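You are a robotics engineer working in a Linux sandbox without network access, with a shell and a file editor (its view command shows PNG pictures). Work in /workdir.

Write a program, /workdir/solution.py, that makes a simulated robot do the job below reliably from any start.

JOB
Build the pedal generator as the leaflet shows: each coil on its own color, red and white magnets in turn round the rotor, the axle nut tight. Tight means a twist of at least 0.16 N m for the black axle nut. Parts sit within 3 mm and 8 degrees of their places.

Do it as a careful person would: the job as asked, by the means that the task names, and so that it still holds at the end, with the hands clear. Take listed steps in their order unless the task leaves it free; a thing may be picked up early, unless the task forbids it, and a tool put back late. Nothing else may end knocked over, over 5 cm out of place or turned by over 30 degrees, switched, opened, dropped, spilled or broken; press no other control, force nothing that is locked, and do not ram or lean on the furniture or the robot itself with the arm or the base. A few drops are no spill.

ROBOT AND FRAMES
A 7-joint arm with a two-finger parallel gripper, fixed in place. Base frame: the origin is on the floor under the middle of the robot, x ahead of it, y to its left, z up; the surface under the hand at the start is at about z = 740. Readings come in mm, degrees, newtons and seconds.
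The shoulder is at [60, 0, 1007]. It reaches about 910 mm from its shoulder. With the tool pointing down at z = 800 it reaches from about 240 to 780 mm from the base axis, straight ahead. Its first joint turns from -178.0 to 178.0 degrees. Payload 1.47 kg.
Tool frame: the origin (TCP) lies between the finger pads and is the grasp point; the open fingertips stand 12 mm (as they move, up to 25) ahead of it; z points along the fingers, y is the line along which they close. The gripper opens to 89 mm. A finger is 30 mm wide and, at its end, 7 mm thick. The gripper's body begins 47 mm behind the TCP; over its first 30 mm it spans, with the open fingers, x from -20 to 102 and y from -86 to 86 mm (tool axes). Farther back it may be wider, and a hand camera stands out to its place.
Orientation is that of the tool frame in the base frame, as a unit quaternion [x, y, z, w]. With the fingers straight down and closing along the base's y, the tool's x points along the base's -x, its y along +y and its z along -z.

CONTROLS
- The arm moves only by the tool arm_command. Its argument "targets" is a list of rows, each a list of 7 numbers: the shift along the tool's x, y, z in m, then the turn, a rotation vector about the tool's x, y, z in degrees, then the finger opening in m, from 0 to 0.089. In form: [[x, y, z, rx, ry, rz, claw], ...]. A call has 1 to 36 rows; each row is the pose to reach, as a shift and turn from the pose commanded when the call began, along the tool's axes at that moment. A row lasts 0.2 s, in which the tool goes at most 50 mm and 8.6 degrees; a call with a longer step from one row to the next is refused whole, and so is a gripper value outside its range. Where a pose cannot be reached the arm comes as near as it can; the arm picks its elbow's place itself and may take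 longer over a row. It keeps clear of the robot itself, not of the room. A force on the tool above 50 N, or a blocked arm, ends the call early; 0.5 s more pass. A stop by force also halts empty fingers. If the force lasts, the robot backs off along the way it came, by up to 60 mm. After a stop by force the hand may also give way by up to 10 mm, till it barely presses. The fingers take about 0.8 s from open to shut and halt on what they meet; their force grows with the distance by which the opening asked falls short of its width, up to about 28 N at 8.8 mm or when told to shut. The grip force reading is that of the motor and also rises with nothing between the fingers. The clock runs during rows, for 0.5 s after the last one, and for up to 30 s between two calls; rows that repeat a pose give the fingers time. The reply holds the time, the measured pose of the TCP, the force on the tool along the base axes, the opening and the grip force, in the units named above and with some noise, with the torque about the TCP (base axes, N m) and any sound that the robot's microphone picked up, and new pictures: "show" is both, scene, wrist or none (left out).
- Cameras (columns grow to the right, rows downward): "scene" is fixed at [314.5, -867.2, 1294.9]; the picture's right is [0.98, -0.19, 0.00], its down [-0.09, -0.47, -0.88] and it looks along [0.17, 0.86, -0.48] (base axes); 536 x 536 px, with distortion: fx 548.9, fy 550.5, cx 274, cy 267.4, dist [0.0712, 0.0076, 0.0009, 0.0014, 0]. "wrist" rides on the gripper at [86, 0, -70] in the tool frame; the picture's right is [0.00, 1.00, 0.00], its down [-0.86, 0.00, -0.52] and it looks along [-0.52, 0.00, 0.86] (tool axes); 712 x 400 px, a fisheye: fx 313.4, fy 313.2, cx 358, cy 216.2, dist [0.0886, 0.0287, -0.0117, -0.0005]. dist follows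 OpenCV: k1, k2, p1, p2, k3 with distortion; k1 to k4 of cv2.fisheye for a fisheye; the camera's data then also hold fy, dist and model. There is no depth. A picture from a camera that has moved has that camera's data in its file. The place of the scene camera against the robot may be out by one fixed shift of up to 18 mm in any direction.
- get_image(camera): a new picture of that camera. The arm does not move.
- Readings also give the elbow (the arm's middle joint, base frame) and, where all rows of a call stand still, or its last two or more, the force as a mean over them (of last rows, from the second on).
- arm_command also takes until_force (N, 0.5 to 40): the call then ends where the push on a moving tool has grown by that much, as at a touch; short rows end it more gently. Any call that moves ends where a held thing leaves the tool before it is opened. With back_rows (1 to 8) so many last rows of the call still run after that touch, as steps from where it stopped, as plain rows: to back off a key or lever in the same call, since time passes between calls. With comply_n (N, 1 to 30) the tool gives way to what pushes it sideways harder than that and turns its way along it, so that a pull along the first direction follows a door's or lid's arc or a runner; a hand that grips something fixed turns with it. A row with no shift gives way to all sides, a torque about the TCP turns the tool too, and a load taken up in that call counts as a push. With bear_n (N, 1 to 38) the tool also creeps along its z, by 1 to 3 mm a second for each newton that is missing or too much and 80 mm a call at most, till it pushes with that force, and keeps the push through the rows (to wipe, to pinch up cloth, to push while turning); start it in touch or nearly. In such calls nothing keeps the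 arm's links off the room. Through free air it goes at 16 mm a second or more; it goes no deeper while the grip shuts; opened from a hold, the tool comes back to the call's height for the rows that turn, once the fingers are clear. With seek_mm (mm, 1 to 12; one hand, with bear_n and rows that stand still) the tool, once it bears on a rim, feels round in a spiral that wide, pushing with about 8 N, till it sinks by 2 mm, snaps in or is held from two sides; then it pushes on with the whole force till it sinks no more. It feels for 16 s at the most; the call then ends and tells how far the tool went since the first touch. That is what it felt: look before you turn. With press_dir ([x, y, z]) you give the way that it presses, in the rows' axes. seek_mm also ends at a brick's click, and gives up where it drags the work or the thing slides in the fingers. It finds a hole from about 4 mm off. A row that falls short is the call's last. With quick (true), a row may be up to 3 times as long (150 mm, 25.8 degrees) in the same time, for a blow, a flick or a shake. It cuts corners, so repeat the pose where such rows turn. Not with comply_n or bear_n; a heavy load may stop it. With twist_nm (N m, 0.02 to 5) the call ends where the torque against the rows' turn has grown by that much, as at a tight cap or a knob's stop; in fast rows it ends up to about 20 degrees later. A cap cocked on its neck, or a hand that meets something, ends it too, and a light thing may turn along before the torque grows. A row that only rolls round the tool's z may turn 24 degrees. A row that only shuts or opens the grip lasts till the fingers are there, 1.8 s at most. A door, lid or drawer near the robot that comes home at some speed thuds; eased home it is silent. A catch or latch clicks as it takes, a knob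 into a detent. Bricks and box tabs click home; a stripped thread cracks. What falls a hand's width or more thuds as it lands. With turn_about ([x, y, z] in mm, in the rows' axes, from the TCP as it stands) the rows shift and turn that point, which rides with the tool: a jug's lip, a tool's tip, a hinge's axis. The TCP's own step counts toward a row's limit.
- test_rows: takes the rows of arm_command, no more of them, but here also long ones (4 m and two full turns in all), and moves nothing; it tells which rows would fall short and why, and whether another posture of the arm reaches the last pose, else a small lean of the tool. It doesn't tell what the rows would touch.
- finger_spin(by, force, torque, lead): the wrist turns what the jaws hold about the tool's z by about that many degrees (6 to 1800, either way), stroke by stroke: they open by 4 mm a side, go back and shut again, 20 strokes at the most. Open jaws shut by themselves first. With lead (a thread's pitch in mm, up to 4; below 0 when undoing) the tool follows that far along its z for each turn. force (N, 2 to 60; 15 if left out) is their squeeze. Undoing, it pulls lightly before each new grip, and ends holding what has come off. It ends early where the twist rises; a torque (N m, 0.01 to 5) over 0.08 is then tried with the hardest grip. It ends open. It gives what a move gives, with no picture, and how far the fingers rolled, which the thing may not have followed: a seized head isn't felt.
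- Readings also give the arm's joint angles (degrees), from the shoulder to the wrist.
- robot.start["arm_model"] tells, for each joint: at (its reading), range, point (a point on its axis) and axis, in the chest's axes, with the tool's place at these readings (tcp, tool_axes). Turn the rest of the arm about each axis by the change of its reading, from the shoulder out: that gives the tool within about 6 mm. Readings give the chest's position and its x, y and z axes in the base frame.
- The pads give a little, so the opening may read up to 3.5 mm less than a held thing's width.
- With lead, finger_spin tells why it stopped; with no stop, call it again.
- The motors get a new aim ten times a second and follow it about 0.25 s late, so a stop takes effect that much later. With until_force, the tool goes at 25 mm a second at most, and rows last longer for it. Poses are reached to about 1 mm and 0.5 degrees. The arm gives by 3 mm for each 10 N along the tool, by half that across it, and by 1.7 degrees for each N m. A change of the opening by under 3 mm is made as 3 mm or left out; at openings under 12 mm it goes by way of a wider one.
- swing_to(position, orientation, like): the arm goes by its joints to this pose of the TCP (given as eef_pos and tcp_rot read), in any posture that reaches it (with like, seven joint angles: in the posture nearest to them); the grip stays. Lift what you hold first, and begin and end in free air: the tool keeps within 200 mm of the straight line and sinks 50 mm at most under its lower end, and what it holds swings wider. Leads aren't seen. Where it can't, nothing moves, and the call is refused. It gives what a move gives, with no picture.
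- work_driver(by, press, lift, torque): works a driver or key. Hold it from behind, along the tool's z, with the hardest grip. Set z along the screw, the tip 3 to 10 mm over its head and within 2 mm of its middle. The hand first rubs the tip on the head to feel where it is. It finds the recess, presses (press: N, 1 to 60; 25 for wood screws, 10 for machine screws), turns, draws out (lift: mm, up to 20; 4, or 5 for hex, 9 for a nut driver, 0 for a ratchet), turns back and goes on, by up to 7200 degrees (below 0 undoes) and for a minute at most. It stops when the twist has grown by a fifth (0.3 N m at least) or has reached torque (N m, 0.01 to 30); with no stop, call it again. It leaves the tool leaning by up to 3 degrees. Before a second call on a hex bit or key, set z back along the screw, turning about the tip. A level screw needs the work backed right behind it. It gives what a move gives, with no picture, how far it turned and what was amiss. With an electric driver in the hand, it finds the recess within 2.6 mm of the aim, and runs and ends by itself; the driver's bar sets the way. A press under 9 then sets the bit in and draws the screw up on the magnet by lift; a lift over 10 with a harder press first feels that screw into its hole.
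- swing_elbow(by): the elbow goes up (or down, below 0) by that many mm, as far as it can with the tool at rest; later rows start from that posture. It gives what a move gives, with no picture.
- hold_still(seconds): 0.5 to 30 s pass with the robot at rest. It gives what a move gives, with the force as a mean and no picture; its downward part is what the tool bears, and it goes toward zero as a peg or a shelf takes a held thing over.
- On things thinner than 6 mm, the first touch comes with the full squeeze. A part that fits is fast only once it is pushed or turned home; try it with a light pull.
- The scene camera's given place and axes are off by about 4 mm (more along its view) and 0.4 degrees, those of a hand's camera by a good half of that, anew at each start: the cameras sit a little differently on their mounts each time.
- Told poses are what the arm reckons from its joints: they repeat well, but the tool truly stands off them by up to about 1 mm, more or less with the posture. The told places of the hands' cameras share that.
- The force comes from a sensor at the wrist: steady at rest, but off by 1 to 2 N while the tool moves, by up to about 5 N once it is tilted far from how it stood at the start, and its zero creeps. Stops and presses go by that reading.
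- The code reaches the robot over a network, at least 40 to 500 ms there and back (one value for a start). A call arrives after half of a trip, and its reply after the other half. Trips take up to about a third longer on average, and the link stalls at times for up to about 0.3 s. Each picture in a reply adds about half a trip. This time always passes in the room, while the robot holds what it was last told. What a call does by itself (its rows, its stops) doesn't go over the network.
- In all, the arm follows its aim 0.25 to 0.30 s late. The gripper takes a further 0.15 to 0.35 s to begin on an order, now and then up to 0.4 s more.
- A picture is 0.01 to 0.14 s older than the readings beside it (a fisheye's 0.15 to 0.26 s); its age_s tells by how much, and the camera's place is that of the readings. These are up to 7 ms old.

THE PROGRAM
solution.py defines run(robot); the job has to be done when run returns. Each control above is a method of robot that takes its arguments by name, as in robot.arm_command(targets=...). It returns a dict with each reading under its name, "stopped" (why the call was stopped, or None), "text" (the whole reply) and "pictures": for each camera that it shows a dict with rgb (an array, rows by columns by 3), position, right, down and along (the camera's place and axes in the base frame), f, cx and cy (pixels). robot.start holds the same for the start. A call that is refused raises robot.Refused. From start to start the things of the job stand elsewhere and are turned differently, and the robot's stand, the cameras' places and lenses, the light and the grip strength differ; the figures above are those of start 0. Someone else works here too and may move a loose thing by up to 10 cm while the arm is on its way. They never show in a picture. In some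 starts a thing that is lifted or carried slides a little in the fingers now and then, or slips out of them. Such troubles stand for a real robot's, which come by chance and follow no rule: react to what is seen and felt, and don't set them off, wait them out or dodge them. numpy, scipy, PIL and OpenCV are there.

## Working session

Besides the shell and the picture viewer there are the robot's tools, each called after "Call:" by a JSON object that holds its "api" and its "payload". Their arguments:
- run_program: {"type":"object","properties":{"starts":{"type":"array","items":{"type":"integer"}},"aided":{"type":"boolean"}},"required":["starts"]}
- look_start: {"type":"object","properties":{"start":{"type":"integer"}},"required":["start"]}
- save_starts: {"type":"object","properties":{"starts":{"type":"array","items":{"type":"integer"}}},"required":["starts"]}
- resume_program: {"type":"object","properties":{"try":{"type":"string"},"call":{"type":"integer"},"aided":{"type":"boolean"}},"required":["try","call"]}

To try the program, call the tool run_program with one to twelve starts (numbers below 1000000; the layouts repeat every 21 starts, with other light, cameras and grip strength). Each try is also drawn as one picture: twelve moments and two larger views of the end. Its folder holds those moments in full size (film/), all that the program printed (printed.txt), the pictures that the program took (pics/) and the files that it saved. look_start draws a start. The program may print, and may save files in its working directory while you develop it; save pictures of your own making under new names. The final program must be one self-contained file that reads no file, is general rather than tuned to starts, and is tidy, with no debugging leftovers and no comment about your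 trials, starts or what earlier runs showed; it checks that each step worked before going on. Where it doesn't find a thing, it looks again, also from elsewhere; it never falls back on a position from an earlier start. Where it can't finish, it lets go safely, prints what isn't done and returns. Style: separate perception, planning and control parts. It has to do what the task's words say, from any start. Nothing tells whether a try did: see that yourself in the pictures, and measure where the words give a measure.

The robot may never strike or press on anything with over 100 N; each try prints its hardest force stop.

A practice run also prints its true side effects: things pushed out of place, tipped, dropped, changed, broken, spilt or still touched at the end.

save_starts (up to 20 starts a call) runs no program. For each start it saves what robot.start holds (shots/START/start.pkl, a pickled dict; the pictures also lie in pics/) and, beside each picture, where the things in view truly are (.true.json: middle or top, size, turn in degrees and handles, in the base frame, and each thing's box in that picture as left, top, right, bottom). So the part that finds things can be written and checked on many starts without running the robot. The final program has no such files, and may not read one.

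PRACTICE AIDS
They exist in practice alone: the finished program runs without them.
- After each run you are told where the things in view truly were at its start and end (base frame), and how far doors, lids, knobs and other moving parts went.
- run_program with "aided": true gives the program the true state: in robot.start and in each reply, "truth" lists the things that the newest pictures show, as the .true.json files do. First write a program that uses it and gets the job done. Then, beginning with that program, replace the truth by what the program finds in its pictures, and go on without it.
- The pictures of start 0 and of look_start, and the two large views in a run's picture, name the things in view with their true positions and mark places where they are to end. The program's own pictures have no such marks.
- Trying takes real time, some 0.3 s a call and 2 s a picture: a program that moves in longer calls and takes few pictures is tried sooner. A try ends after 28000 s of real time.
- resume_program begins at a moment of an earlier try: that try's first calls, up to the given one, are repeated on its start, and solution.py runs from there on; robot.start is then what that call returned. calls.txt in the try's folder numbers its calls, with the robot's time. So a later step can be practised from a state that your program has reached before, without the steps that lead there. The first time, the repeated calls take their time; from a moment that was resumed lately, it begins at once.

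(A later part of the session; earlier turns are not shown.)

View /workdir/runs/002_start7/pics/000_scene.png

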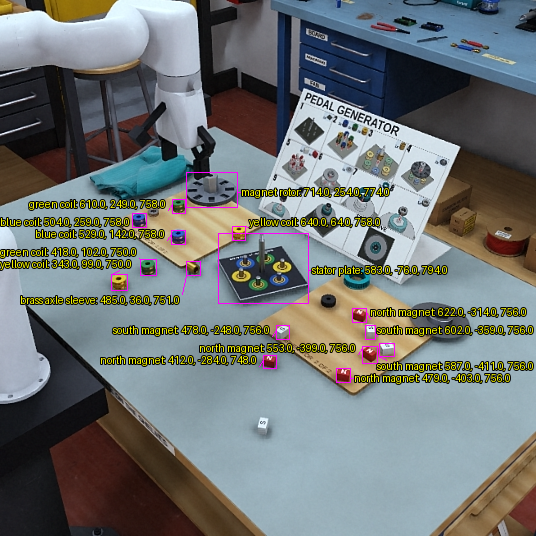

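```bash
cd /workdir; python3 -c "
import cv2,numpy as np
ims=[cv2.resize(cv2.imread(f'shots/{i}/pics/000_scene.png'),(536,536)) for i in [12,13,14,15,16,17,18,19,20,21,22,42]]
cv2.imwrite(f'/tmp/s.png',np.vstack([np.hstack(ims[j:j+4]) for j in range(0,12,4)]))
"
python3 - <<'E'
import json,pickle
for i in [0,21,42,1,22,2,23,20]:
    d=pickle.load(open(f'/workdir/shots/{i}/start.pkl','rb'))
    T={}
    for c in ('scene','wrist'):
        for t in json.load(open(f'/workdir/shots/{i}/pics/000_{c}.true.json'))['things']:
            T[(t['name'],tuple(t['centre']))]=t
    w=d['pictures']['wrist']
    print(i,d['eef_pos'],d['pictures']['scene']['position'],w['f'],w['fy'],w['cx'],w['cy'],w['dist'],len(T))
    print('   ',[(t['name'],t['centre'],t['yaw'],t['tilt']) for t in T.values()][:9])
E
```

```text
0 [321.2, -283.4, 1092.7] [ 314.5 -867.2 1294.9] 313.4 313.2 358.0 216.2 [ 0.0886  0.0287 -0.0117 -0.0005] 16
    [('stator plate', [550.0, -15.0, 794.0], -90.0, 0), ('yellow coil', [576.0, 101.0, 755.0], 142.0, 24), ('green coil', [711.0, 115.0, 758.0], -125.0, 0), ('blue coil', [655.0, 116.0, 758.0], 38.0, 0), ('yellow coil', [479.0, 162.0, 758.0], -123.0, 0), ('green coil', [379.0, 216.0, 750.0], 32.0, 0), ('blue coil', [501.0, 310.0, 758.0], -90.0, 0), ('brass axle sleeve', [699.0, 185.0, 759.0], 103.0, 0), ('magnet rotor', [622.0, 301.0, 774.0], -118.0, 0)]
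21 [344.2, -280.3, 1124.0] [ 258.   -31.  1847.6] 313.4 313.2 358.0 216.2 [ 0.0886  0.0287 -0.0117 -0.0005] 16
    [('stator plate', [550.0, -15.0, 794.0], -90.0, 0), ('yellow coil', [576.0, 101.0, 755.0], 142.0, 24), ('green coil', [711.0, 115.0, 758.0], -125.0, 0), ('blue coil', [655.0, 116.0, 758.0], 38.0, 0), ('yellow coil', [479.0, 162.0, 758.0], -123.0, 0), ('green coil', [379.0, 216.0, 750.0], 32.0, 0), ('blue coil', [501.0, 310.0, 758.0], -90.0, 0), ('brass axle sleeve', [699.0, 185.0, 759.0], 103.0, 0), ('magnet rotor', [622.0, 301.0, 774.0], -118.0, 0)]
42 [454.3, 263.1, 1121.2] [ 100.4 -644.5 1526. ] 313.4 313.2 358.0 216.2 [ 0.0886  0.0287 -0.0117 -0.0005] 16
    [('stator plate', [550.0, -15.0, 794.0], -90.0, 0), ('yellow coil', [576.0, 101.0, 755.0], 142.0, 24), ('green coil', [711.0, 115.0, 758.0], -125.0, 0), ('blue coil', [655.0, 116.0, 758.0], 38.0, 0), ('yellow coil', [479.0, 162.0, 758.0], -123.0, 0), ('green coil', [379.0, 216.0, 750.0], 32.0, 0), ('blue coil', [501.0, 310.0, 758.0], -90.0, 0), ('brass axle sleeve', [699.0, 185.0, 759.0], 103.0, 0), ('magnet rotor', [622.0, 301.0, 774.0], -118.0, 0)]
1 [2.2, -392.9, 1121.4] [-235.6 -588.4 1628.8] 313.4 313.2 358.0 216.2 [ 0.0886  0.0287 -0.0117 -0.0005] 16
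    [('stator plate', [410.0, -415.0, 794.0], -139.0, 0), ('yellow coil', [462.0, -281.0, 758.0], -162.0, 0), ('green coil', [647.0, -208.0, 758.0], -135.0, 0), ('blue coil', [624.0, -471.0, 756.0], -119.0, 26), ('yellow coil', [442.0, -199.0, 750.0], -160.0, 0), ('green coil', [489.0, -173.0, 750.0], -52.0, 0), ('blue coil', [686.0, -96.0, 750.0], -88.0, 0), ('brass axle sleeve', [530.0, -372.0, 759.0], -21.0, 0), ('magnet rotor', [699.0, -343.0, 774.0], 138.0, 0)]
22 [119.2, -411.6, 1084.5] [ 204.7 -322.2 1864.3] 313.4 313.2 358.0 216.2 [ 0.0886  0.0287 -0.0117 -0.0005] 16
    [('stator plate', [410.0, -415.0, 794.0], -139.0, 0), ('yellow coil', [462.0, -281.0, 758.0], -162.0, 0), ('green coil', [647.0, -208.0, 758.0], -135.0, 0), ('blue coil', [624.0, -471.0, 756.0], -119.0, 26), ('yellow coil', [442.0, -199.0, 750.0], -160.0, 0), ('green coil', [489.0, -173.0, 750.0], -52.0, 0), ('blue coil', [686.0, -96.0, 750.0], -88.0, 0), ('brass axle sleeve', [530.0, -372.0, 759.0], -21.0, 0), ('magnet rotor', [699.0, -343.0, 774.0], 138.0, 0)]
2 [304.5, -433.6, 1054.5] [   7.3 -299.2 2132.3] 313.4 313.2 358.0 216.2 [ 0.0886  0.0287 -0.0117 -0.0005] 16
    [('stator plate', [382.0, -392.0, 794.0], 53.0, 0), ('yellow coil', [615.0, -239.0, 758.0], 152.0, 0), ('green coil', [654.0, -457.0, 755.0], -32.0, 22), ('blue coil', [637.0, -189.0, 758.0], 61.0, 0), ('yellow coil', [542.0, -244.0, 758.0], 32.0, 0), ('green coil', [388.0, -155.0, 750.0], -111.0, 0), ('blue coil', [672.0, -124.0, 750.0], -158.0, 0), ('brass axle sleeve', [504.0, -342.0, 759.0], 129.0, 0), ('magnet rotor', [726.0, -312.0, 774.0], 123.0, 0)]
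23 [59.7, -404.3, 1062.1] [-184.2 -712.8 1570.8] 313.4 313.2 358.0 216.2 [ 0.0886  0.0287 -0.0117 -0.0005] 16
    [('stator plate', [382.0, -392.0, 794.0], 53.0, 0), ('yellow coil', [615.0, -239.0, 758.0], 152.0, 0), ('green coil', [654.0, -457.0, 755.0], -32.0, 22), ('blue coil', [637.0, -189.0, 758.0], 61.0, 0), ('yellow coil', [542.0, -244.0, 758.0], 32.0, 0), ('green coil', [388.0, -155.0, 750.0], -111.0, 0), ('blue coil', [672.0, -124.0, 750.0], -158.0, 0), ('brass axle sleeve', [504.0, -342.0, 759.0], 129.0, 0), ('magnet rotor', [726.0, -312.0, 774.0], 123.0, 0)]
20 [458.1, -67.9, 1073.9] [ -44.1 -750.1 1583.9] 313.4 313.2 358.0 216.2 [ 0.0886  0.0287 -0.0117 -0.0005] 16
    [('stator plate', [516.0, -157.0, 794.0], 84.0, 0), ('yellow coil', [545.0, 52.0, 758.0], -83.0, 0), ('green coil', [544.0, 116.0, 758.0], -4.0, 0), ('blue coil', [561.0, -30.0, 758.0], 105.0, 0), ('yellow coil', [428.0, 21.0, 750.0], 171.0, 0), ('green coil', [467.0, 80.0, 758.0], -39.0, 0), ('blue coil', [501.0, 160.0, 758.0], -90.0, 0), ('brass axle sleeve', [674.0, 33.0, 759.0], -137.0, 0), ('magnet rotor', [704.0, 183.0, 774.0], -10.0, 0)]
```

View /tmp/s.png

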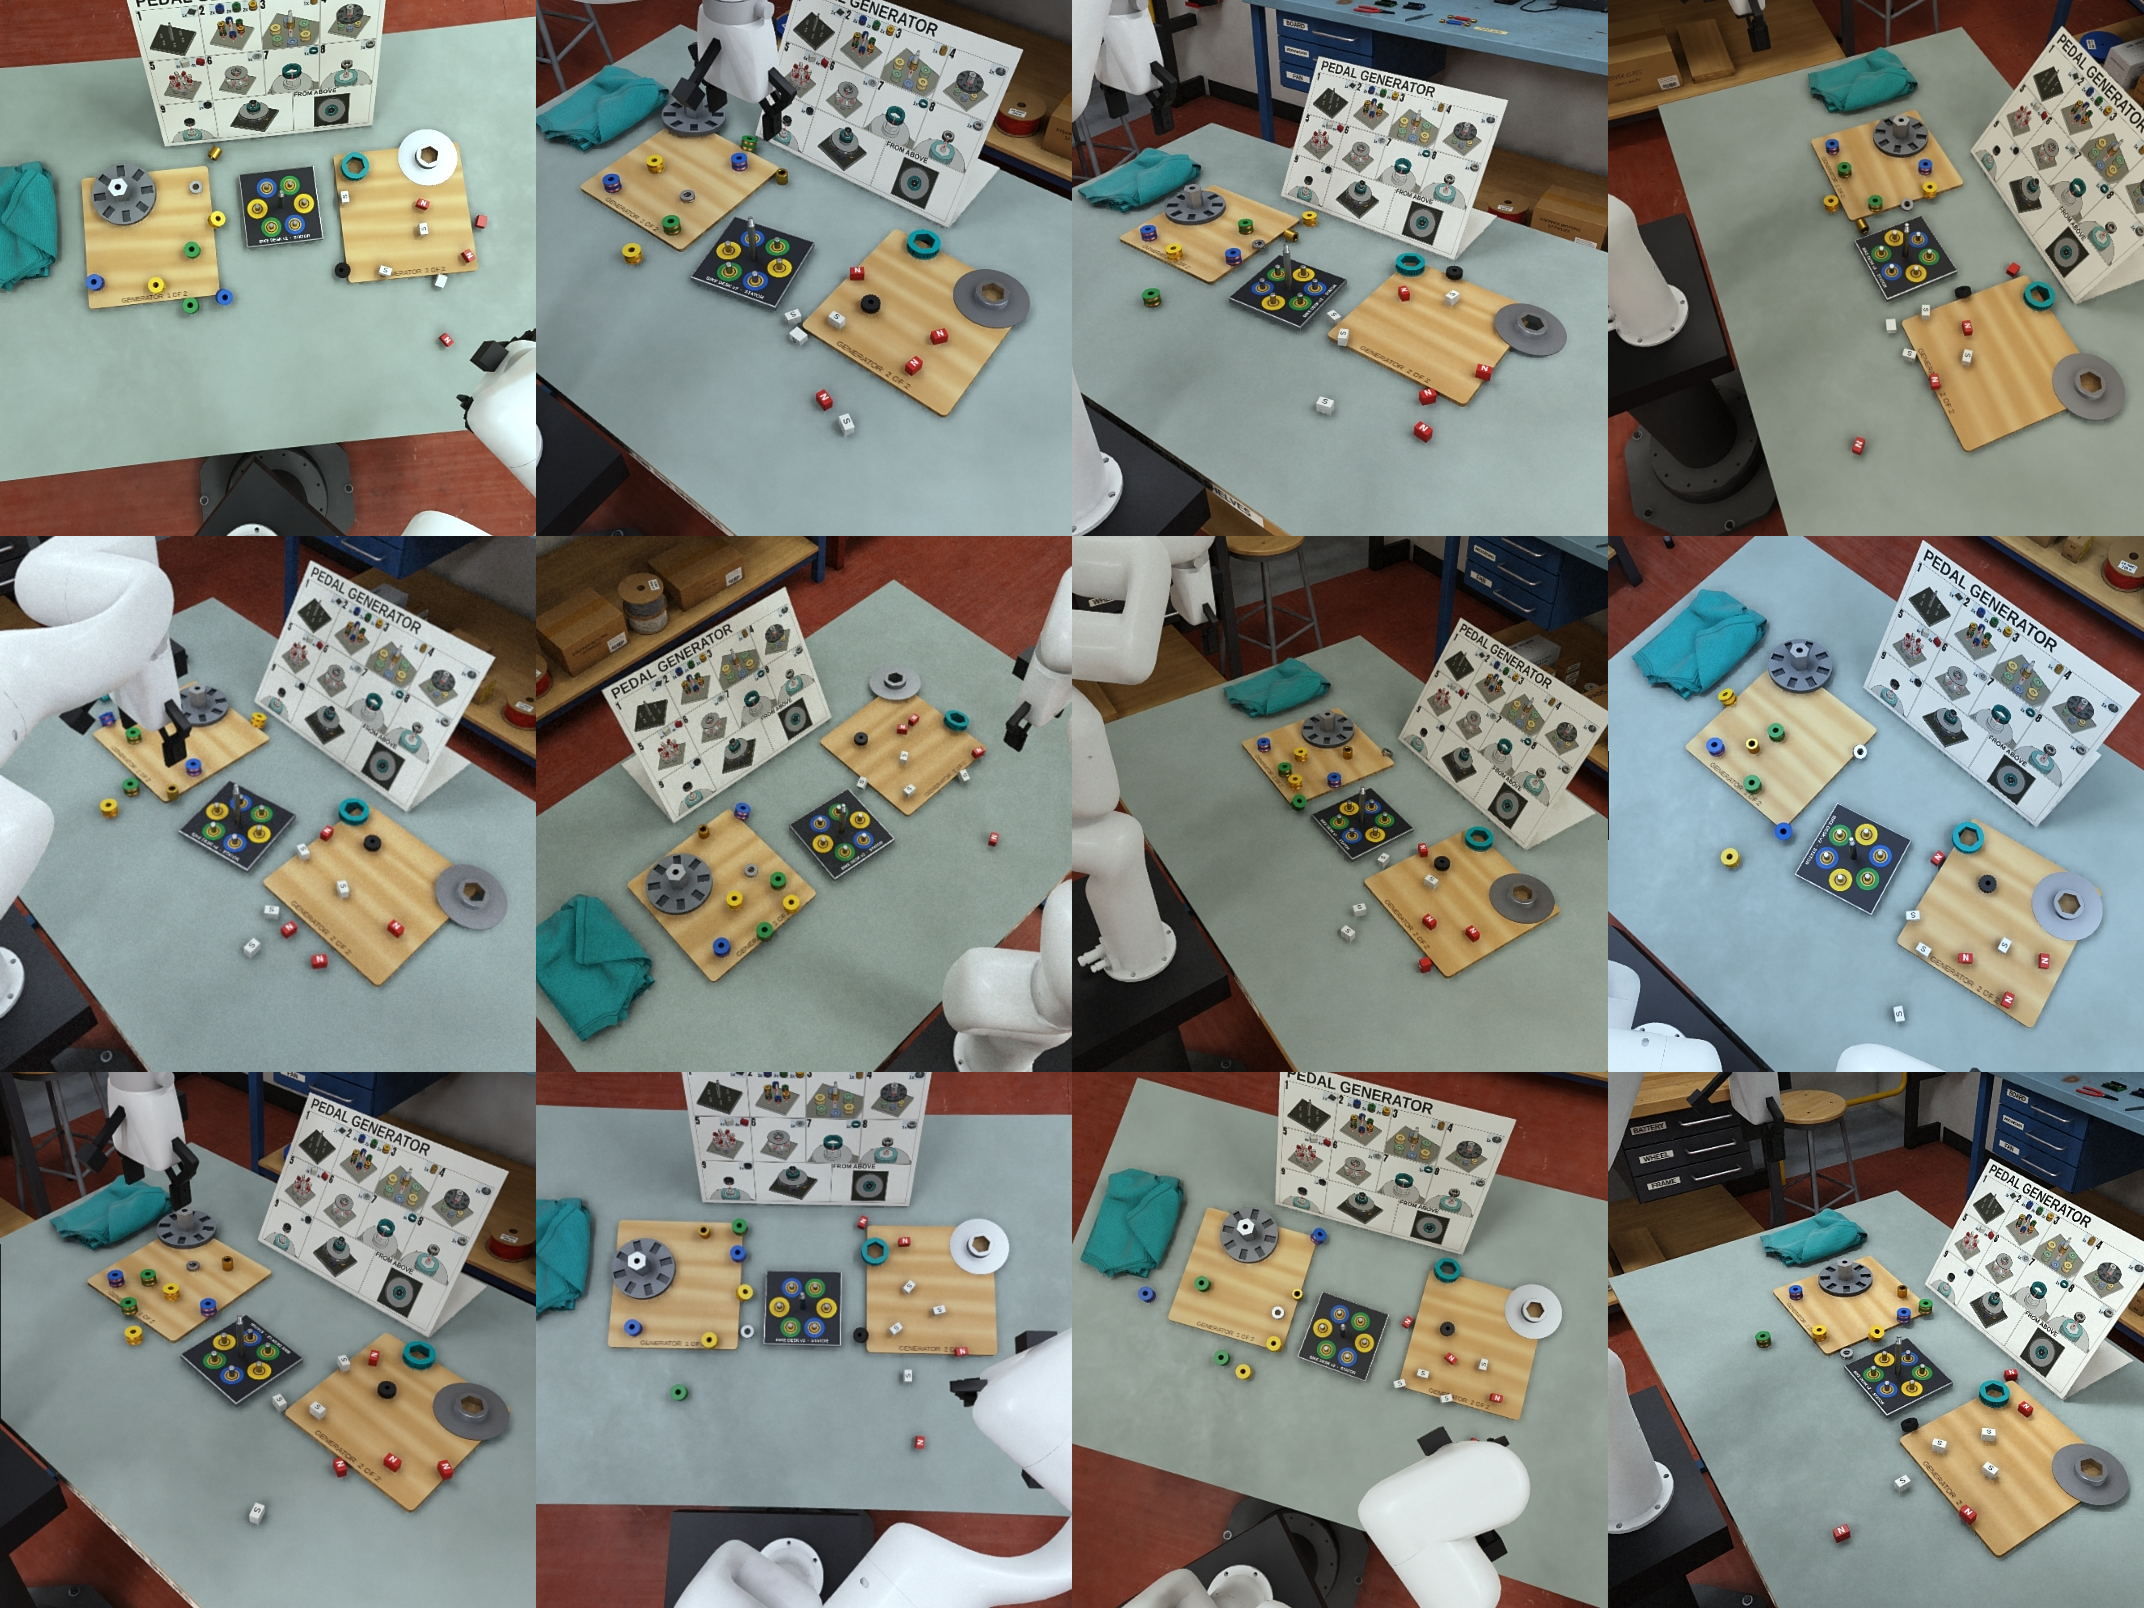

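```bash
mkdir -p /workdir/dev; cd /workdir/dev; cat > cam.py <<'E'
import numpy as np, cv2, json, pickle
class Cam:
    def __init__(s,p):
        s.pos=np.array(p['position'],float); s.R=np.array([p['right'],p['down'],p['along']],float)
        u,_,vt=np.linalg.svd(s.R); s.R=u@vt
        s.fx=p['f']; s.fy=p.get('fy',p['f']); s.cx=p['cx']; s.cy=p['cy']; s.d=np.array(p['dist'],float); s.fish=p['model']=='fisheye'
        s.K=np.array([[s.fx,0,s.cx],[0,s.fy,s.cy],[0,0,1]]); s.rgb=p.get('rgb')
    def project(s,P):
        P=np.asarray(P,float); q=(P-s.pos)@s.R.T
        x,y,z=q[...,0],q[...,1],q[...,2]
        if s.fish:
            r=np.hypot(x,y)+1e-12; t=np.arctan2(r,z); t2=t*t; k=s.d
            td=t*(1+t2*(k[0]+t2*(k[1]+t2*(k[2]+t2*k[3]))))
            return np.stack([s.fx*td*x/r+s.cx,s.fy*td*y/r+s.cy],-1)
        x=x/z;y=y/z;r2=x*x+y*y;k=s.d
        g=1+r2*(k[0]+r2*(k[1]+r2*k[4]))
        return np.stack([s.fx*(x*g+2*k[2]*x*y+k[3]*(r2+2*x*x))+s.cx,s.fy*(y*g+k[2]*(r2+2*y*y)+2*k[3]*x*y)+s.cy],-1)
    def ray(s,uv):
        uv=np.asarray(uv,float); sh=uv.shape[:-1]
        if s.fish:
            x=(uv[...,0]-s.cx)/s.fx;y=(uv[...,1]-s.cy)/s.fy; td=np.hypot(x,y)+1e-12; t=td.copy();k=s.d
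            for _ in range(12):
                t2=t*t; f=t*(1+t2*(k[0]+t2*(k[1]+t2*(k[2]+t2*k[3]))))-td
                t=t-f/(1+t2*(3*k[0]+t2*(5*k[1]+t2*(7*k[2]+9*t2*k[3]))))
            q=np.stack([np.sin(t)*x/td,np.sin(t)*y/td,np.cos(t)],-1)
        else:
            n=cv2.undistortPoints(uv.reshape(-1,1,2),s.K,s.d).reshape(sh+(2,)); q=np.concatenate([n,np.ones(sh+(1,))],-1); q/=np.linalg.norm(q,axis=-1,keepdims=True)
        return q@s.R
    def hit(s,uv,z):
        d=s.ray(uv); return s.pos+d*((z-s.pos[2])/d[...,2])[...,None]
def tri(cams,uvs):
    A=np.zeros((3,3));b=np.zeros(3)
    for c,uv in zip(cams,uvs):
        d=c.ray(uv);M=np.eye(3)-np.outer(d,d);A+=M;b+=M@c.pos
    return np.linalg.solve(A,b)
def start(i): return pickle.load(open(f'/workdir/shots/{i}/start.pkl','rb'))
def load(png):
    p=json.load(open(png[:-4]+'.json')); p['rgb']=cv2.imread(png)[...,::-1].copy(); return p
E
python3 -c "
from cam import *
a=Cam(start(0)['pictures']['scene']);b=Cam(start(42)['pictures']['scene'])
print(tri([a,b],[(385,245),(317,200)]),tri([a,b],[(482,358),(460,325)]),tri([a,b],[(465,126),(382,88)]))
for i in range(24):
    s=start(i); c=Cam(s['pictures']['wrist'])
    from scipy.spatial.transform import Rotation as Ro
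    R=Ro.from_quat(s['tcp_rot']).as_matrix()
    print(i,(R.T@(c.pos-s['eef_pos'])).round(1),(c.R@R)[2].round(4),s['joint angles'],s['tcp_rot'])
"
```

```text
[819.76316771 271.02479835 699.95614031] [ 787.50927681 -218.76410509  729.49133366] [930.54368716 205.4420964  990.43160351]
0 [ 86.3   0.6 -70.9] [-5.165e-01  1.000e-04  8.563e-01] [-47.5, -17.9, 0.1, 114.4, 0.0, 83.4, 132.7] [0.0, 1.0, 0.0, 0.0]
1 [ 85.8  -0.9 -70.8] [-5.172e-01  5.000e-04  8.559e-01] [-97.8, -14.8, -0.5, 107.0, -0.2, 87.8, 81.8] [0.0, 1.0, 0.0, 0.0]
2 [ 86.    1.  -70.7] [-5.167e-01  7.000e-04  8.562e-01] [-59.5, 3.6, -1.2, 98.3, 0.1, 78.2, 119.3] [-0.001, 1.0, 0.0, 0.0]
3 [ 85.5   1.1 -70.4] [-5.161e-01 -6.000e-04  8.565e-01] [65.0, -39.4, -35.5, 123.3, -21.6, 90.5, -144.0] [0.0, 1.0, -0.001, 0.0]
4 [ 85.4  -0.7 -70.5] [-0.5174 -0.      0.8557] [-33.0, -29.7, 15.7, 124.2, 7.8, 84.6, 160.1] [0.001, 1.0, 0.0, 0.0]
5 [ 85.   -0.5 -71. ] [-5.178e-01 -2.000e-04  8.555e-01] [-53.1, -21.4, -1.8, 125.3, -0.7, 76.1, 125.4] [0.0, 1.0, 0.0, 0.0]
6 [ 85.2   0.6 -70.6] [-0.5166 -0.0018  0.8562] [84.6, -42.0, -54.2, 120.7, -32.9, 87.4, -139.7] [-0.001, 1.0, 0.001, 0.001]
7 [ 86.1  -0.1 -70.6] [-5.169e-01 -8.000e-04  8.561e-01] [84.9, 61.6, -119.1, 118.1, 51.0, 98.7, 136.1] [-0.001, 1.0, 0.0, 0.001]
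8 [ 86.4  -0.2 -70.6] [-0.5177 -0.0023  0.8556] [-46.0, 0.5, -0.4, 111.9, 0.0, 67.6, 133.7] [0.0, 1.0, 0.0, 0.0]
9 [ 85.2   0.2 -70.5] [-0.5182  0.0018  0.8553] [-50.7, -25.4, 0.1, 122.1, 0.1, 83.2, 129.5] [0.001, 1.0, 0.0, 0.0]
10 [ 85.5   1.1 -70.4] [-5.178e-01 -5.000e-04  8.555e-01] [-56.0, -11.0, 37.4, 114.5, 6.9, 74.4, 159.0] [0.0, 1.0, 0.0, -0.001]
11 [ 86.6   0.2 -70.6] [-0.5158 -0.0009  0.8567] [28.4, 0.7, 2.6, 95.8, 0.0, 83.4, -148.9] [0.001, 1.0, 0.0, 0.001]
12 [ 85.    0.5 -70.2] [-5.178e-01  3.000e-04  8.555e-01] [-97.1, 0.6, -0.7, 113.3, -0.1, 66.1, 82.2] [0.0, 1.0, 0.001, -0.001]
13 [ 85.9  -1.  -70.8] [-5.178e-01  8.000e-04  8.555e-01] [-110.2, -50.9, 73.7, 104.3, 48.3, 93.1, 138.5] [0.0, 1.0, 0.0, 0.001]
14 [ 86.3   1.1 -70.8] [-0.518   0.0009  0.8554] [67.7, -16.7, -33.3, 114.4, -9.2, 79.8, -142.7] [0.0, 1.0, 0.0, 0.0]
15 [ 86.1   0.7 -70.6] [-5.164e-01 -2.000e-04  8.563e-01] [42.5, -12.5, -3.0, 112.6, -0.8, 79.9, -140.4] [-0.001, 1.0, -0.001, 0.001]
16 [ 86.5   0.1 -70.3] [-0.5178 -0.0023  0.8555] [65.1, -50.5, -46.7, 128.0, -34.0, 91.3, -149.9] [0.0, 1.0, 0.002, 0.0]
17 [ 85.2   0.2 -70.6] [-0.5156 -0.0009  0.8568] [-48.7, -12.5, -1.0, 109.2, -0.3, 83.3, 130.3] [0.0, 1.0, 0.001, -0.001]
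18 [ 85.6  -0.6 -70.9] [-0.5163  0.0009  0.8564] [45.7, 2.4, 1.4, 97.7, -0.1, 80.0, -133.0] [-0.001, 1.0, -0.001, 0.0]
19 [ 85.2  -0.6 -70.3] [-0.5181 -0.0013  0.8553] [-56.0, -9.5, -1.4, 119.5, -0.2, 69.9, 122.8] [0.0, 1.0, 0.0, 0.0]
20 [ 85.9   0.7 -70.6] [-0.5165 -0.0034  0.8563] [-95.6, -44.0, 59.0, 111.8, 36.6, 93.8, 137.2] [-0.001, 1.0, 0.0, 0.0]
21 [ 86.   -0.6 -70.5] [-0.5159  0.0016  0.8567] [-31.7, -14.6, -10.8, 106.0, -2.7, 88.3, 137.9] [0.0, 1.0, 0.0, 0.0]
22 [ 85.    0.2 -70.5] [-5.173e-01 -8.000e-04  8.558e-01] [-80.5, -12.2, -1.2, 110.5, -0.3, 81.6, 98.3] [-0.001, 1.0, 0.0, 0.0]
23 [ 84.9   0.2 -70.4] [-5.176e-01 -6.000e-04  8.556e-01] [-90.3, -14.5, 0.2, 116.4, 0.1, 78.1, 89.9] [0.0, 1.0, 0.001, 0.0]
```

```bash
cd /workdir/dev; cat > mot.py <<'E'
import numpy as np, pickle, cv2
from scipy.spatial.transform import Rotation as Ro
def down(yaw,pitch=0):
    "tool down; camera looks toward azimuth yaw; pitch tips fingers toward that azimuth"
    return Ro.from_euler('z',yaw,degrees=True).as_matrix()@Ro.from_euler('y',-pitch,degrees=True).as_matrix()@np.diag([-1.,1,-1])
class Arm:
    def __init__(s,robot):
        s.r=robot; s.upd(robot.start); s.grip=0.089; s.n=0
    def upd(s,r):
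        s.last=r
        if 'eef_pos' in r:
            s.p=np.array(r['eef_pos'],float); s.R=Ro.from_quat(r['tcp_rot']).as_matrix()
        return r
    def rows(s,p,R,grip,step=45,ang=8):
        d=s.R.T@(np.asarray(p,float)-s.p); rv=Ro.from_matrix(s.R.T@R).as_rotvec(degrees=True)
        n=int(max(1,np.ceil(np.linalg.norm(d)/step),np.ceil(np.linalg.norm(rv)/ang)))
        return [list(d*k/n/1000)+list(rv*k/n)+[grip] for k in range(1,n+1)]
    def move(s,p,R=None,grip=None,step=45,ang=8,hold=0,**kw):
        R=s.R if R is None else R
        if grip is not None: s.grip=grip/1000
        while True:
            rows=s.rows(p,R,s.grip,step,ang)
            if len(rows)+hold<=36: break
            s.upd(s.r.arm_command(targets=rows[:30],show='none'))
        kw.setdefault('show','none')
        return s.upd(s.r.arm_command(targets=rows+[rows[-1]]*hold,**kw))
    def cam_to(s,c,R,**kw):
        return s.move(np.asarray(c,float)-R@np.array([86,0,-70.5]),R,**kw)
E
cat > e1.py <<'E'
def run(robot):
    a=Arm(robot)
    R=down(0,31)
    al=R@np.array([-.517,0,.856])
    for t in (0.75,0.4,0.1):
      for y in (140,0,-140):
        tgt=np.array([790+140*t,y,745+250*t])
        if t<0.2: R=down(0,15); al=R@np.array([-.517,0,.856])
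        r=a.cam_to(tgt-al*175,R,show='wrist',hold=2)
        print(r['text'])
    a.move([500,0,1000],down(0))
    for c in [(500,-15,930),(520,-15,900),(570,301,900),(650,185,880),(640,-150,880),(600,-350,900),(420,-120,880),(450,60,880)]:
        r=a.cam_to(np.array(c)+[0,0,30],down(0,-20),show='wrist',hold=2)
        print(r['text'])
E
cat mot.py e1.py > ../solution.py
```

```text
(no output)
```

Call:
{"api": "run_program", "payload": {"starts": [0], "aided": true}}

```text
start 0: the program ran to its end; ended at 39 s after 18 calls; force stops 0; side effects: none; picture: runs/004_start0/film.png
truly, at the start (base frame, mm): stator plate middle [550.0, -15.0, 794.0], turned -90.0 degrees; yellow coil middle [576.0, 101.0, 755.0], turned 142.0 degrees; green coil middle [711.0, 115.0, 758.0], turned -125.0 degrees; blue coil middle [655.0, 116.0, 758.0], turned 38.0 degrees; yellow coil middle [479.0, 162.0, 758.0], turned -123.0 degrees; green coil middle [379.0, 216.0, 750.0], turned 32.0 degrees; blue coil middle [501.0, 310.0, 758.0], turned -90.0 degrees; brass axle sleeve middle [699.0, 185.0, 759.0], turned 103.0 degrees; magnet rotor middle [622.0, 301.0, 774.0], turned -118.0 degrees; north magnet middle [687.0, -213.0, 756.0], turned 96.0 degrees; south magnet middle [548.0, -278.0, 756.0], turned 105.0 degrees; north magnet middle [730.0, -131.0, 748.0], turned 157.0 degrees; south magnet middle [594.0, -221.0, 756.0], turned 140.0 degrees; north magnet middle [468.0, -319.0, 756.0], turned 99.0 degrees; south magnet middle [510.0, -195.0, 756.0], turned 127.0 degrees; north magnet middle [297.0, -238.0, 748.0], turned -7.0 degrees
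truly, at the end (base frame, mm): stator plate middle [550.0, -15.0, 794.0], turned -90.0 degrees; yellow coil middle [576.0, 101.0, 755.0], turned 142.0 degrees; green coil middle [711.0, 115.0, 758.0], turned -125.0 degrees; blue coil middle [655.0, 116.0, 758.0], turned 38.0 degrees; yellow coil middle [479.0, 162.0, 758.0], turned -123.0 degrees; green coil middle [379.0, 216.0, 750.0], turned 32.0 degrees; blue coil middle [501.0, 310.0, 758.0], turned -90.0 degrees; brass axle sleeve middle [699.0, 185.0, 759.0], turned 103.0 degrees; magnet rotor middle [622.0, 301.0, 774.0], turned -118.0 degrees; north magnet middle [687.0, -213.0, 756.0], turned 96.0 degrees; south magnet middle [548.0, -278.0, 756.0], turned 105.0 degrees; north magnet middle [730.0, -131.0, 748.0], turned 157.0 degrees; south magnet middle [594.0, -221.0, 756.0], turned 140.0 degrees; north magnet middle [468.0, -319.0, 756.0], turned 99.0 degrees; south magnet middle [510.0, -195.0, 756.0], turned 127.0 degrees; north magnet middle [297.0, -238.0, 748.0], turned -7.0 degrees
t_torque: [0.02, -0.03, 0.0]
gripper_width: 88.7
gripper_force: 0.1
joint angles: [49.5, 83.3, -93.7, 52.7, 85.0, 116.7, 175.6]
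elbow: [288.8, 187.1, 1043.9]
out of reach, approached as far as the arm can: row 1 (row 1: joint 7 at its end (1 is at the shoulder); short by 31.0 mm and 0.0 degrees)
joints allow a turn about the tool's z of: [0.0, -350.0]
chest position: [0.0, -0.0, 1007.1]
chest axes: [[1.0, 0.0, 0.0], [0.0, 1.0, 0.0], [0.0, 0.0, 1.0]]
time_s: 32.1
eef_pos: [685.1, -89.0, 816.2]
tcp_rot: [-0.003, 0.985, -0.001, -0.174]
wrist_force: [-0.7, 0.4, -0.1]
ft_torque: [-0.08, -0.11, 0.02]
gripper_width: 88.7
gripper_force: 0.1
joint angles: [4.9, 84.6, -92.9, 23.2, 83.5, 114.9, 159.2]
elbow: [355.0, -27.9, 1037.1]
out of reach, approached as far as the arm can: row 8 (row 8: the arm is stretched; short by 18.0 mm and 0.0 degrees)
joints allow a turn about the tool's z of: [10.0, -330.0]
chest position: [0.0, 0.1, 1007.1]
chest axes: [[1.0, -0.0002, 0.0], [0.0002, 1.0, -0.0001], [0.0, 0.0001, 1.0]]
time_s: 34.6
eef_pos: [676.6, -143.1, 818.3]
tcp_rot: [-0.001, 0.985, 0.001, -0.173]
wrist_force: [-0.2, 0.3, 0.2]
ft_torque: [-0.05, -0.05, 0.02]
gripper_width: 88.7
gripper_force: 0.1
joint angles: [-3.6, 80.9, -65.9, 17.8, 57.4, 110.3, 158.7]
elbow: [349.0, -65.9, 1032.0]
out of reach, approached as far as the arm can: row 2 (row 2: the arm is stretched; short by 33.0 mm and 0.0 degrees)
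joints allow a turn about the tool's z of: [20.0, -330.0]
chest position: [0.0, -0.0, 1007.1]
chest axes: [[1.0, 0.0, 0.0], [0.0, 1.0, 0.0001], [0.0, -0.0001, 1.0]]
time_s: 37.1
eef_pos: [476.2, -120.2, 815.2]
tcp_rot: [-0.001, 0.985, 0.001, -0.173]
wrist_force: [0.2, 0.0, 0.5]
mean force: [-0.37, -0.05, 0.56]
ft_torque: [0.0, 0.0, 0.0]
gripper_width: 88.7
gripper_force: 0.1
joint angles: [51.5, 62.6, -81.6, 112.1, 50.6, 84.9, 128.0]
elbow: [265.1, 174.1, 1134.9]
joints allow a turn about the tool's z of: [50.0, -340.0]
chest position: [0.0, -0.0, 1007.1]
chest axes: [[1.0, 0.0, 0.0], [0.0, 1.0, 0.0], [0.0, 0.0, 1.0]]
time_s: 39.1
eef_pos: [507.2, 60.0, 814.2]
tcp_rot: [-0.002, 0.985, 0.001, -0.173]
wrist_force: [0.1, -0.1, 0.2]
mean force: [-0.28, 0.63, 0.4]
ft_torque: [0.01, 0.0, -0.01]
gripper_width: 88.7
gripper_force: 0.0
joint angles: [67.7, 63.3, -80.5, 106.6, 55.5, 91.2, 148.0]
elbow: [209.1, 226.0, 1131.0]
joints allow a turn about the tool's z of: [30.0, -360.0]
chest position: [0.0, -0.0, 1007.1]
chest axes: [[1.0, 0.0, 0.0], [0.0, 1.0, 0.0], [0.0, 0.0, 1.0]]
```

```bash
cd /workdir/runs/004_start0; ls . pics; cat calls.txt | head -30; head -60 printed.txt; python3 -c "
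import cv2,numpy as np,glob
f=sorted(glob.glob('pics/*wrist.png'))
ims=[cv2.imread(x)[::-1,::-1] for x in f[1:10]]
cv2.imwrite('/tmp/a.png',np.vstack([np.hstack(ims[j:j+3]) for j in range(0,9,3)]))
ims=[cv2.imread(x) for x in f[10:18]]
cv2.imwrite('/tmp/b.png',np.vstack([np.hstack(ims[j:j+2]) for j in range(0,8,2)]))
"
```

```text
.:
calls.txt
film
film.png
pics
printed.txt
solution.py

pics:
000_scene.json
000_scene.png
000_wrist.json
000_wrist.png
001_wrist.json
001_wrist.png
002_wrist.json
002_wrist.png
004_wrist.json
004_wrist.png
005_wrist.json
005_wrist.png
006_wrist.json
006_wrist.png
008_wrist.json
008_wrist.png
009_wrist.json
009_wrist.png
010_wrist.json
010_wrist.png
012_wrist.json
012_wrist.png
014_wrist.json
014_wrist.png
016_wrist.json
016_wrist.png
017_wrist.json
017_wrist.png
018_wrist.json
018_wrist.png
020_wrist.json
020_wrist.png
021_wrist.json
021_wrist.png
022_wrist.json
022_wrist.png
024_wrist.json
024_wrist.png
1 4.6 s arm_command
2 6.4 s arm_command
3 8.3 s arm_command
4 10.8 s arm_command
5 12.6 s arm_command
6 14.5 s arm_command
7 16.9 s arm_command
8 18.8 s arm_command
9 20.6 s arm_command
10 22.9 s arm_command
11 24.7 s arm_command
12 25.9 s arm_command
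13 28.9 s arm_command
14 29.8 s arm_command
15 32.1 s arm_command
16 34.6 s arm_command
17 37.1 s arm_command
18 39.1 s arm_command
time_s: 4.6
eef_pos: [850.6, 140.8, 997.8]
tcp_rot: [-0.002, 0.964, 0.0, 0.267]
wrist_force: [0.0, 0.0, 0.0]
mean force: [0.0, 0.53, 0.37]
ft_torque: [0.01, -0.02, -0.01]
gripper_width: 88.7
gripper_force: 0.0
joint angles: [33.2, 62.9, -59.9, 44.5, 52.9, 59.7, 175.0]
elbow: [312.9, 112.1, 1117.0]
joints allow a turn about the tool's z of: [0.0, -360.0]
chest position: [0.0, -0.0, 1007.1]
chest axes: [[1.0, 0.0001, 0.0], [-0.0001, 1.0, 0.0], [0.0, 0.0, 1.0]]
time_s: 6.4
eef_pos: [848.8, -1.0, 998.1]
tcp_rot: [0.002, 0.963, -0.001, 0.268]
wrist_force: [-0.1, 0.1, -0.4]
mean force: [-0.33, -0.4, 0.01]
ft_torque: [0.0, -0.05, -0.02]
gripper_width: 88.7
gripper_force: 0.0
joint angles: [26.0, 57.1, -56.2, 55.0, 54.7, 56.4, 159.7]
elbow: [315.0, 75.0, 1142.0]
joints allow a turn about the tool's z of: [10.0, -360.0]
chest position: [0.0, -0.0, 1007.1]
chest axes: [[1.0, -0.0001, 0.0], [0.0001, 1.0, 0.0], [0.0, 0.0, 1.0]]
time_s: 8.3
eef_pos: [850.9, -139.6, 998.5]
tcp_rot: [0.001, 0.964, 0.001, 0.267]
wrist_force: [-0.2, 0.5, -0.1]
mean force: [-0.37, -0.13, -0.13]
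ft_torque: [-0.05, -0.04, -0.04]
gripper_width: 88.7
gripper_force: 0.0
joint angles: [7.4, 59.9, -50.5, 43.8, 56.3, 61.1, 151.3]
elbow: [332.8, -6.2, 1125.0]
joints allow a turn about the tool's z of: [20.0, -340.0]
chest position: [0.0, -0.0, 1007.1]
chest axes: [[1.0, 0.0, 0.0], [0.0, 1.0, 0.0], [0.0, 0.0, 1.0]]
time_s: 10.8
eef_pos: [801.0, 139.8, 910.9]
tcp_rot: [0.001, 0.964, 0.0, 0.267]
wrist_force: [-0.4, 0.3, 0.2]
mean force: [-0.42, 0.55, -0.14]
ft_torque: [-0.04, -0.04, -0.04]
gripper_width: 88.7
gripper_force: 0.0
joint angles: [49.0, 57.0, -57.5, 76.7, 56.6, 41.5, 164.5]
elbow: [264.9, 168.0, 1142.8]
joints allow a turn about the tool's z of: [10.0, -360.0]
chest position: [0.0, -0.0, 1007.1]
chest axes: [[1.0, 0.0001, 0.0], [-0.0001, 1.0, 0.0], [0.0, 0.0, 1.0]]
time_s: 12.6
eef_pos: [801.9, -0.7, 910.3]
tcp_rot: [0.0, 0.964, 0.001, 0.267]
wrist_force: [-0.4, 0.4, 0.1]
mean force: [-0.37, -0.17, -0.07]
ft_torque: [-0.05, -0.05, -0.05]
gripper_width: 88.7
gripper_force: 0.0
```

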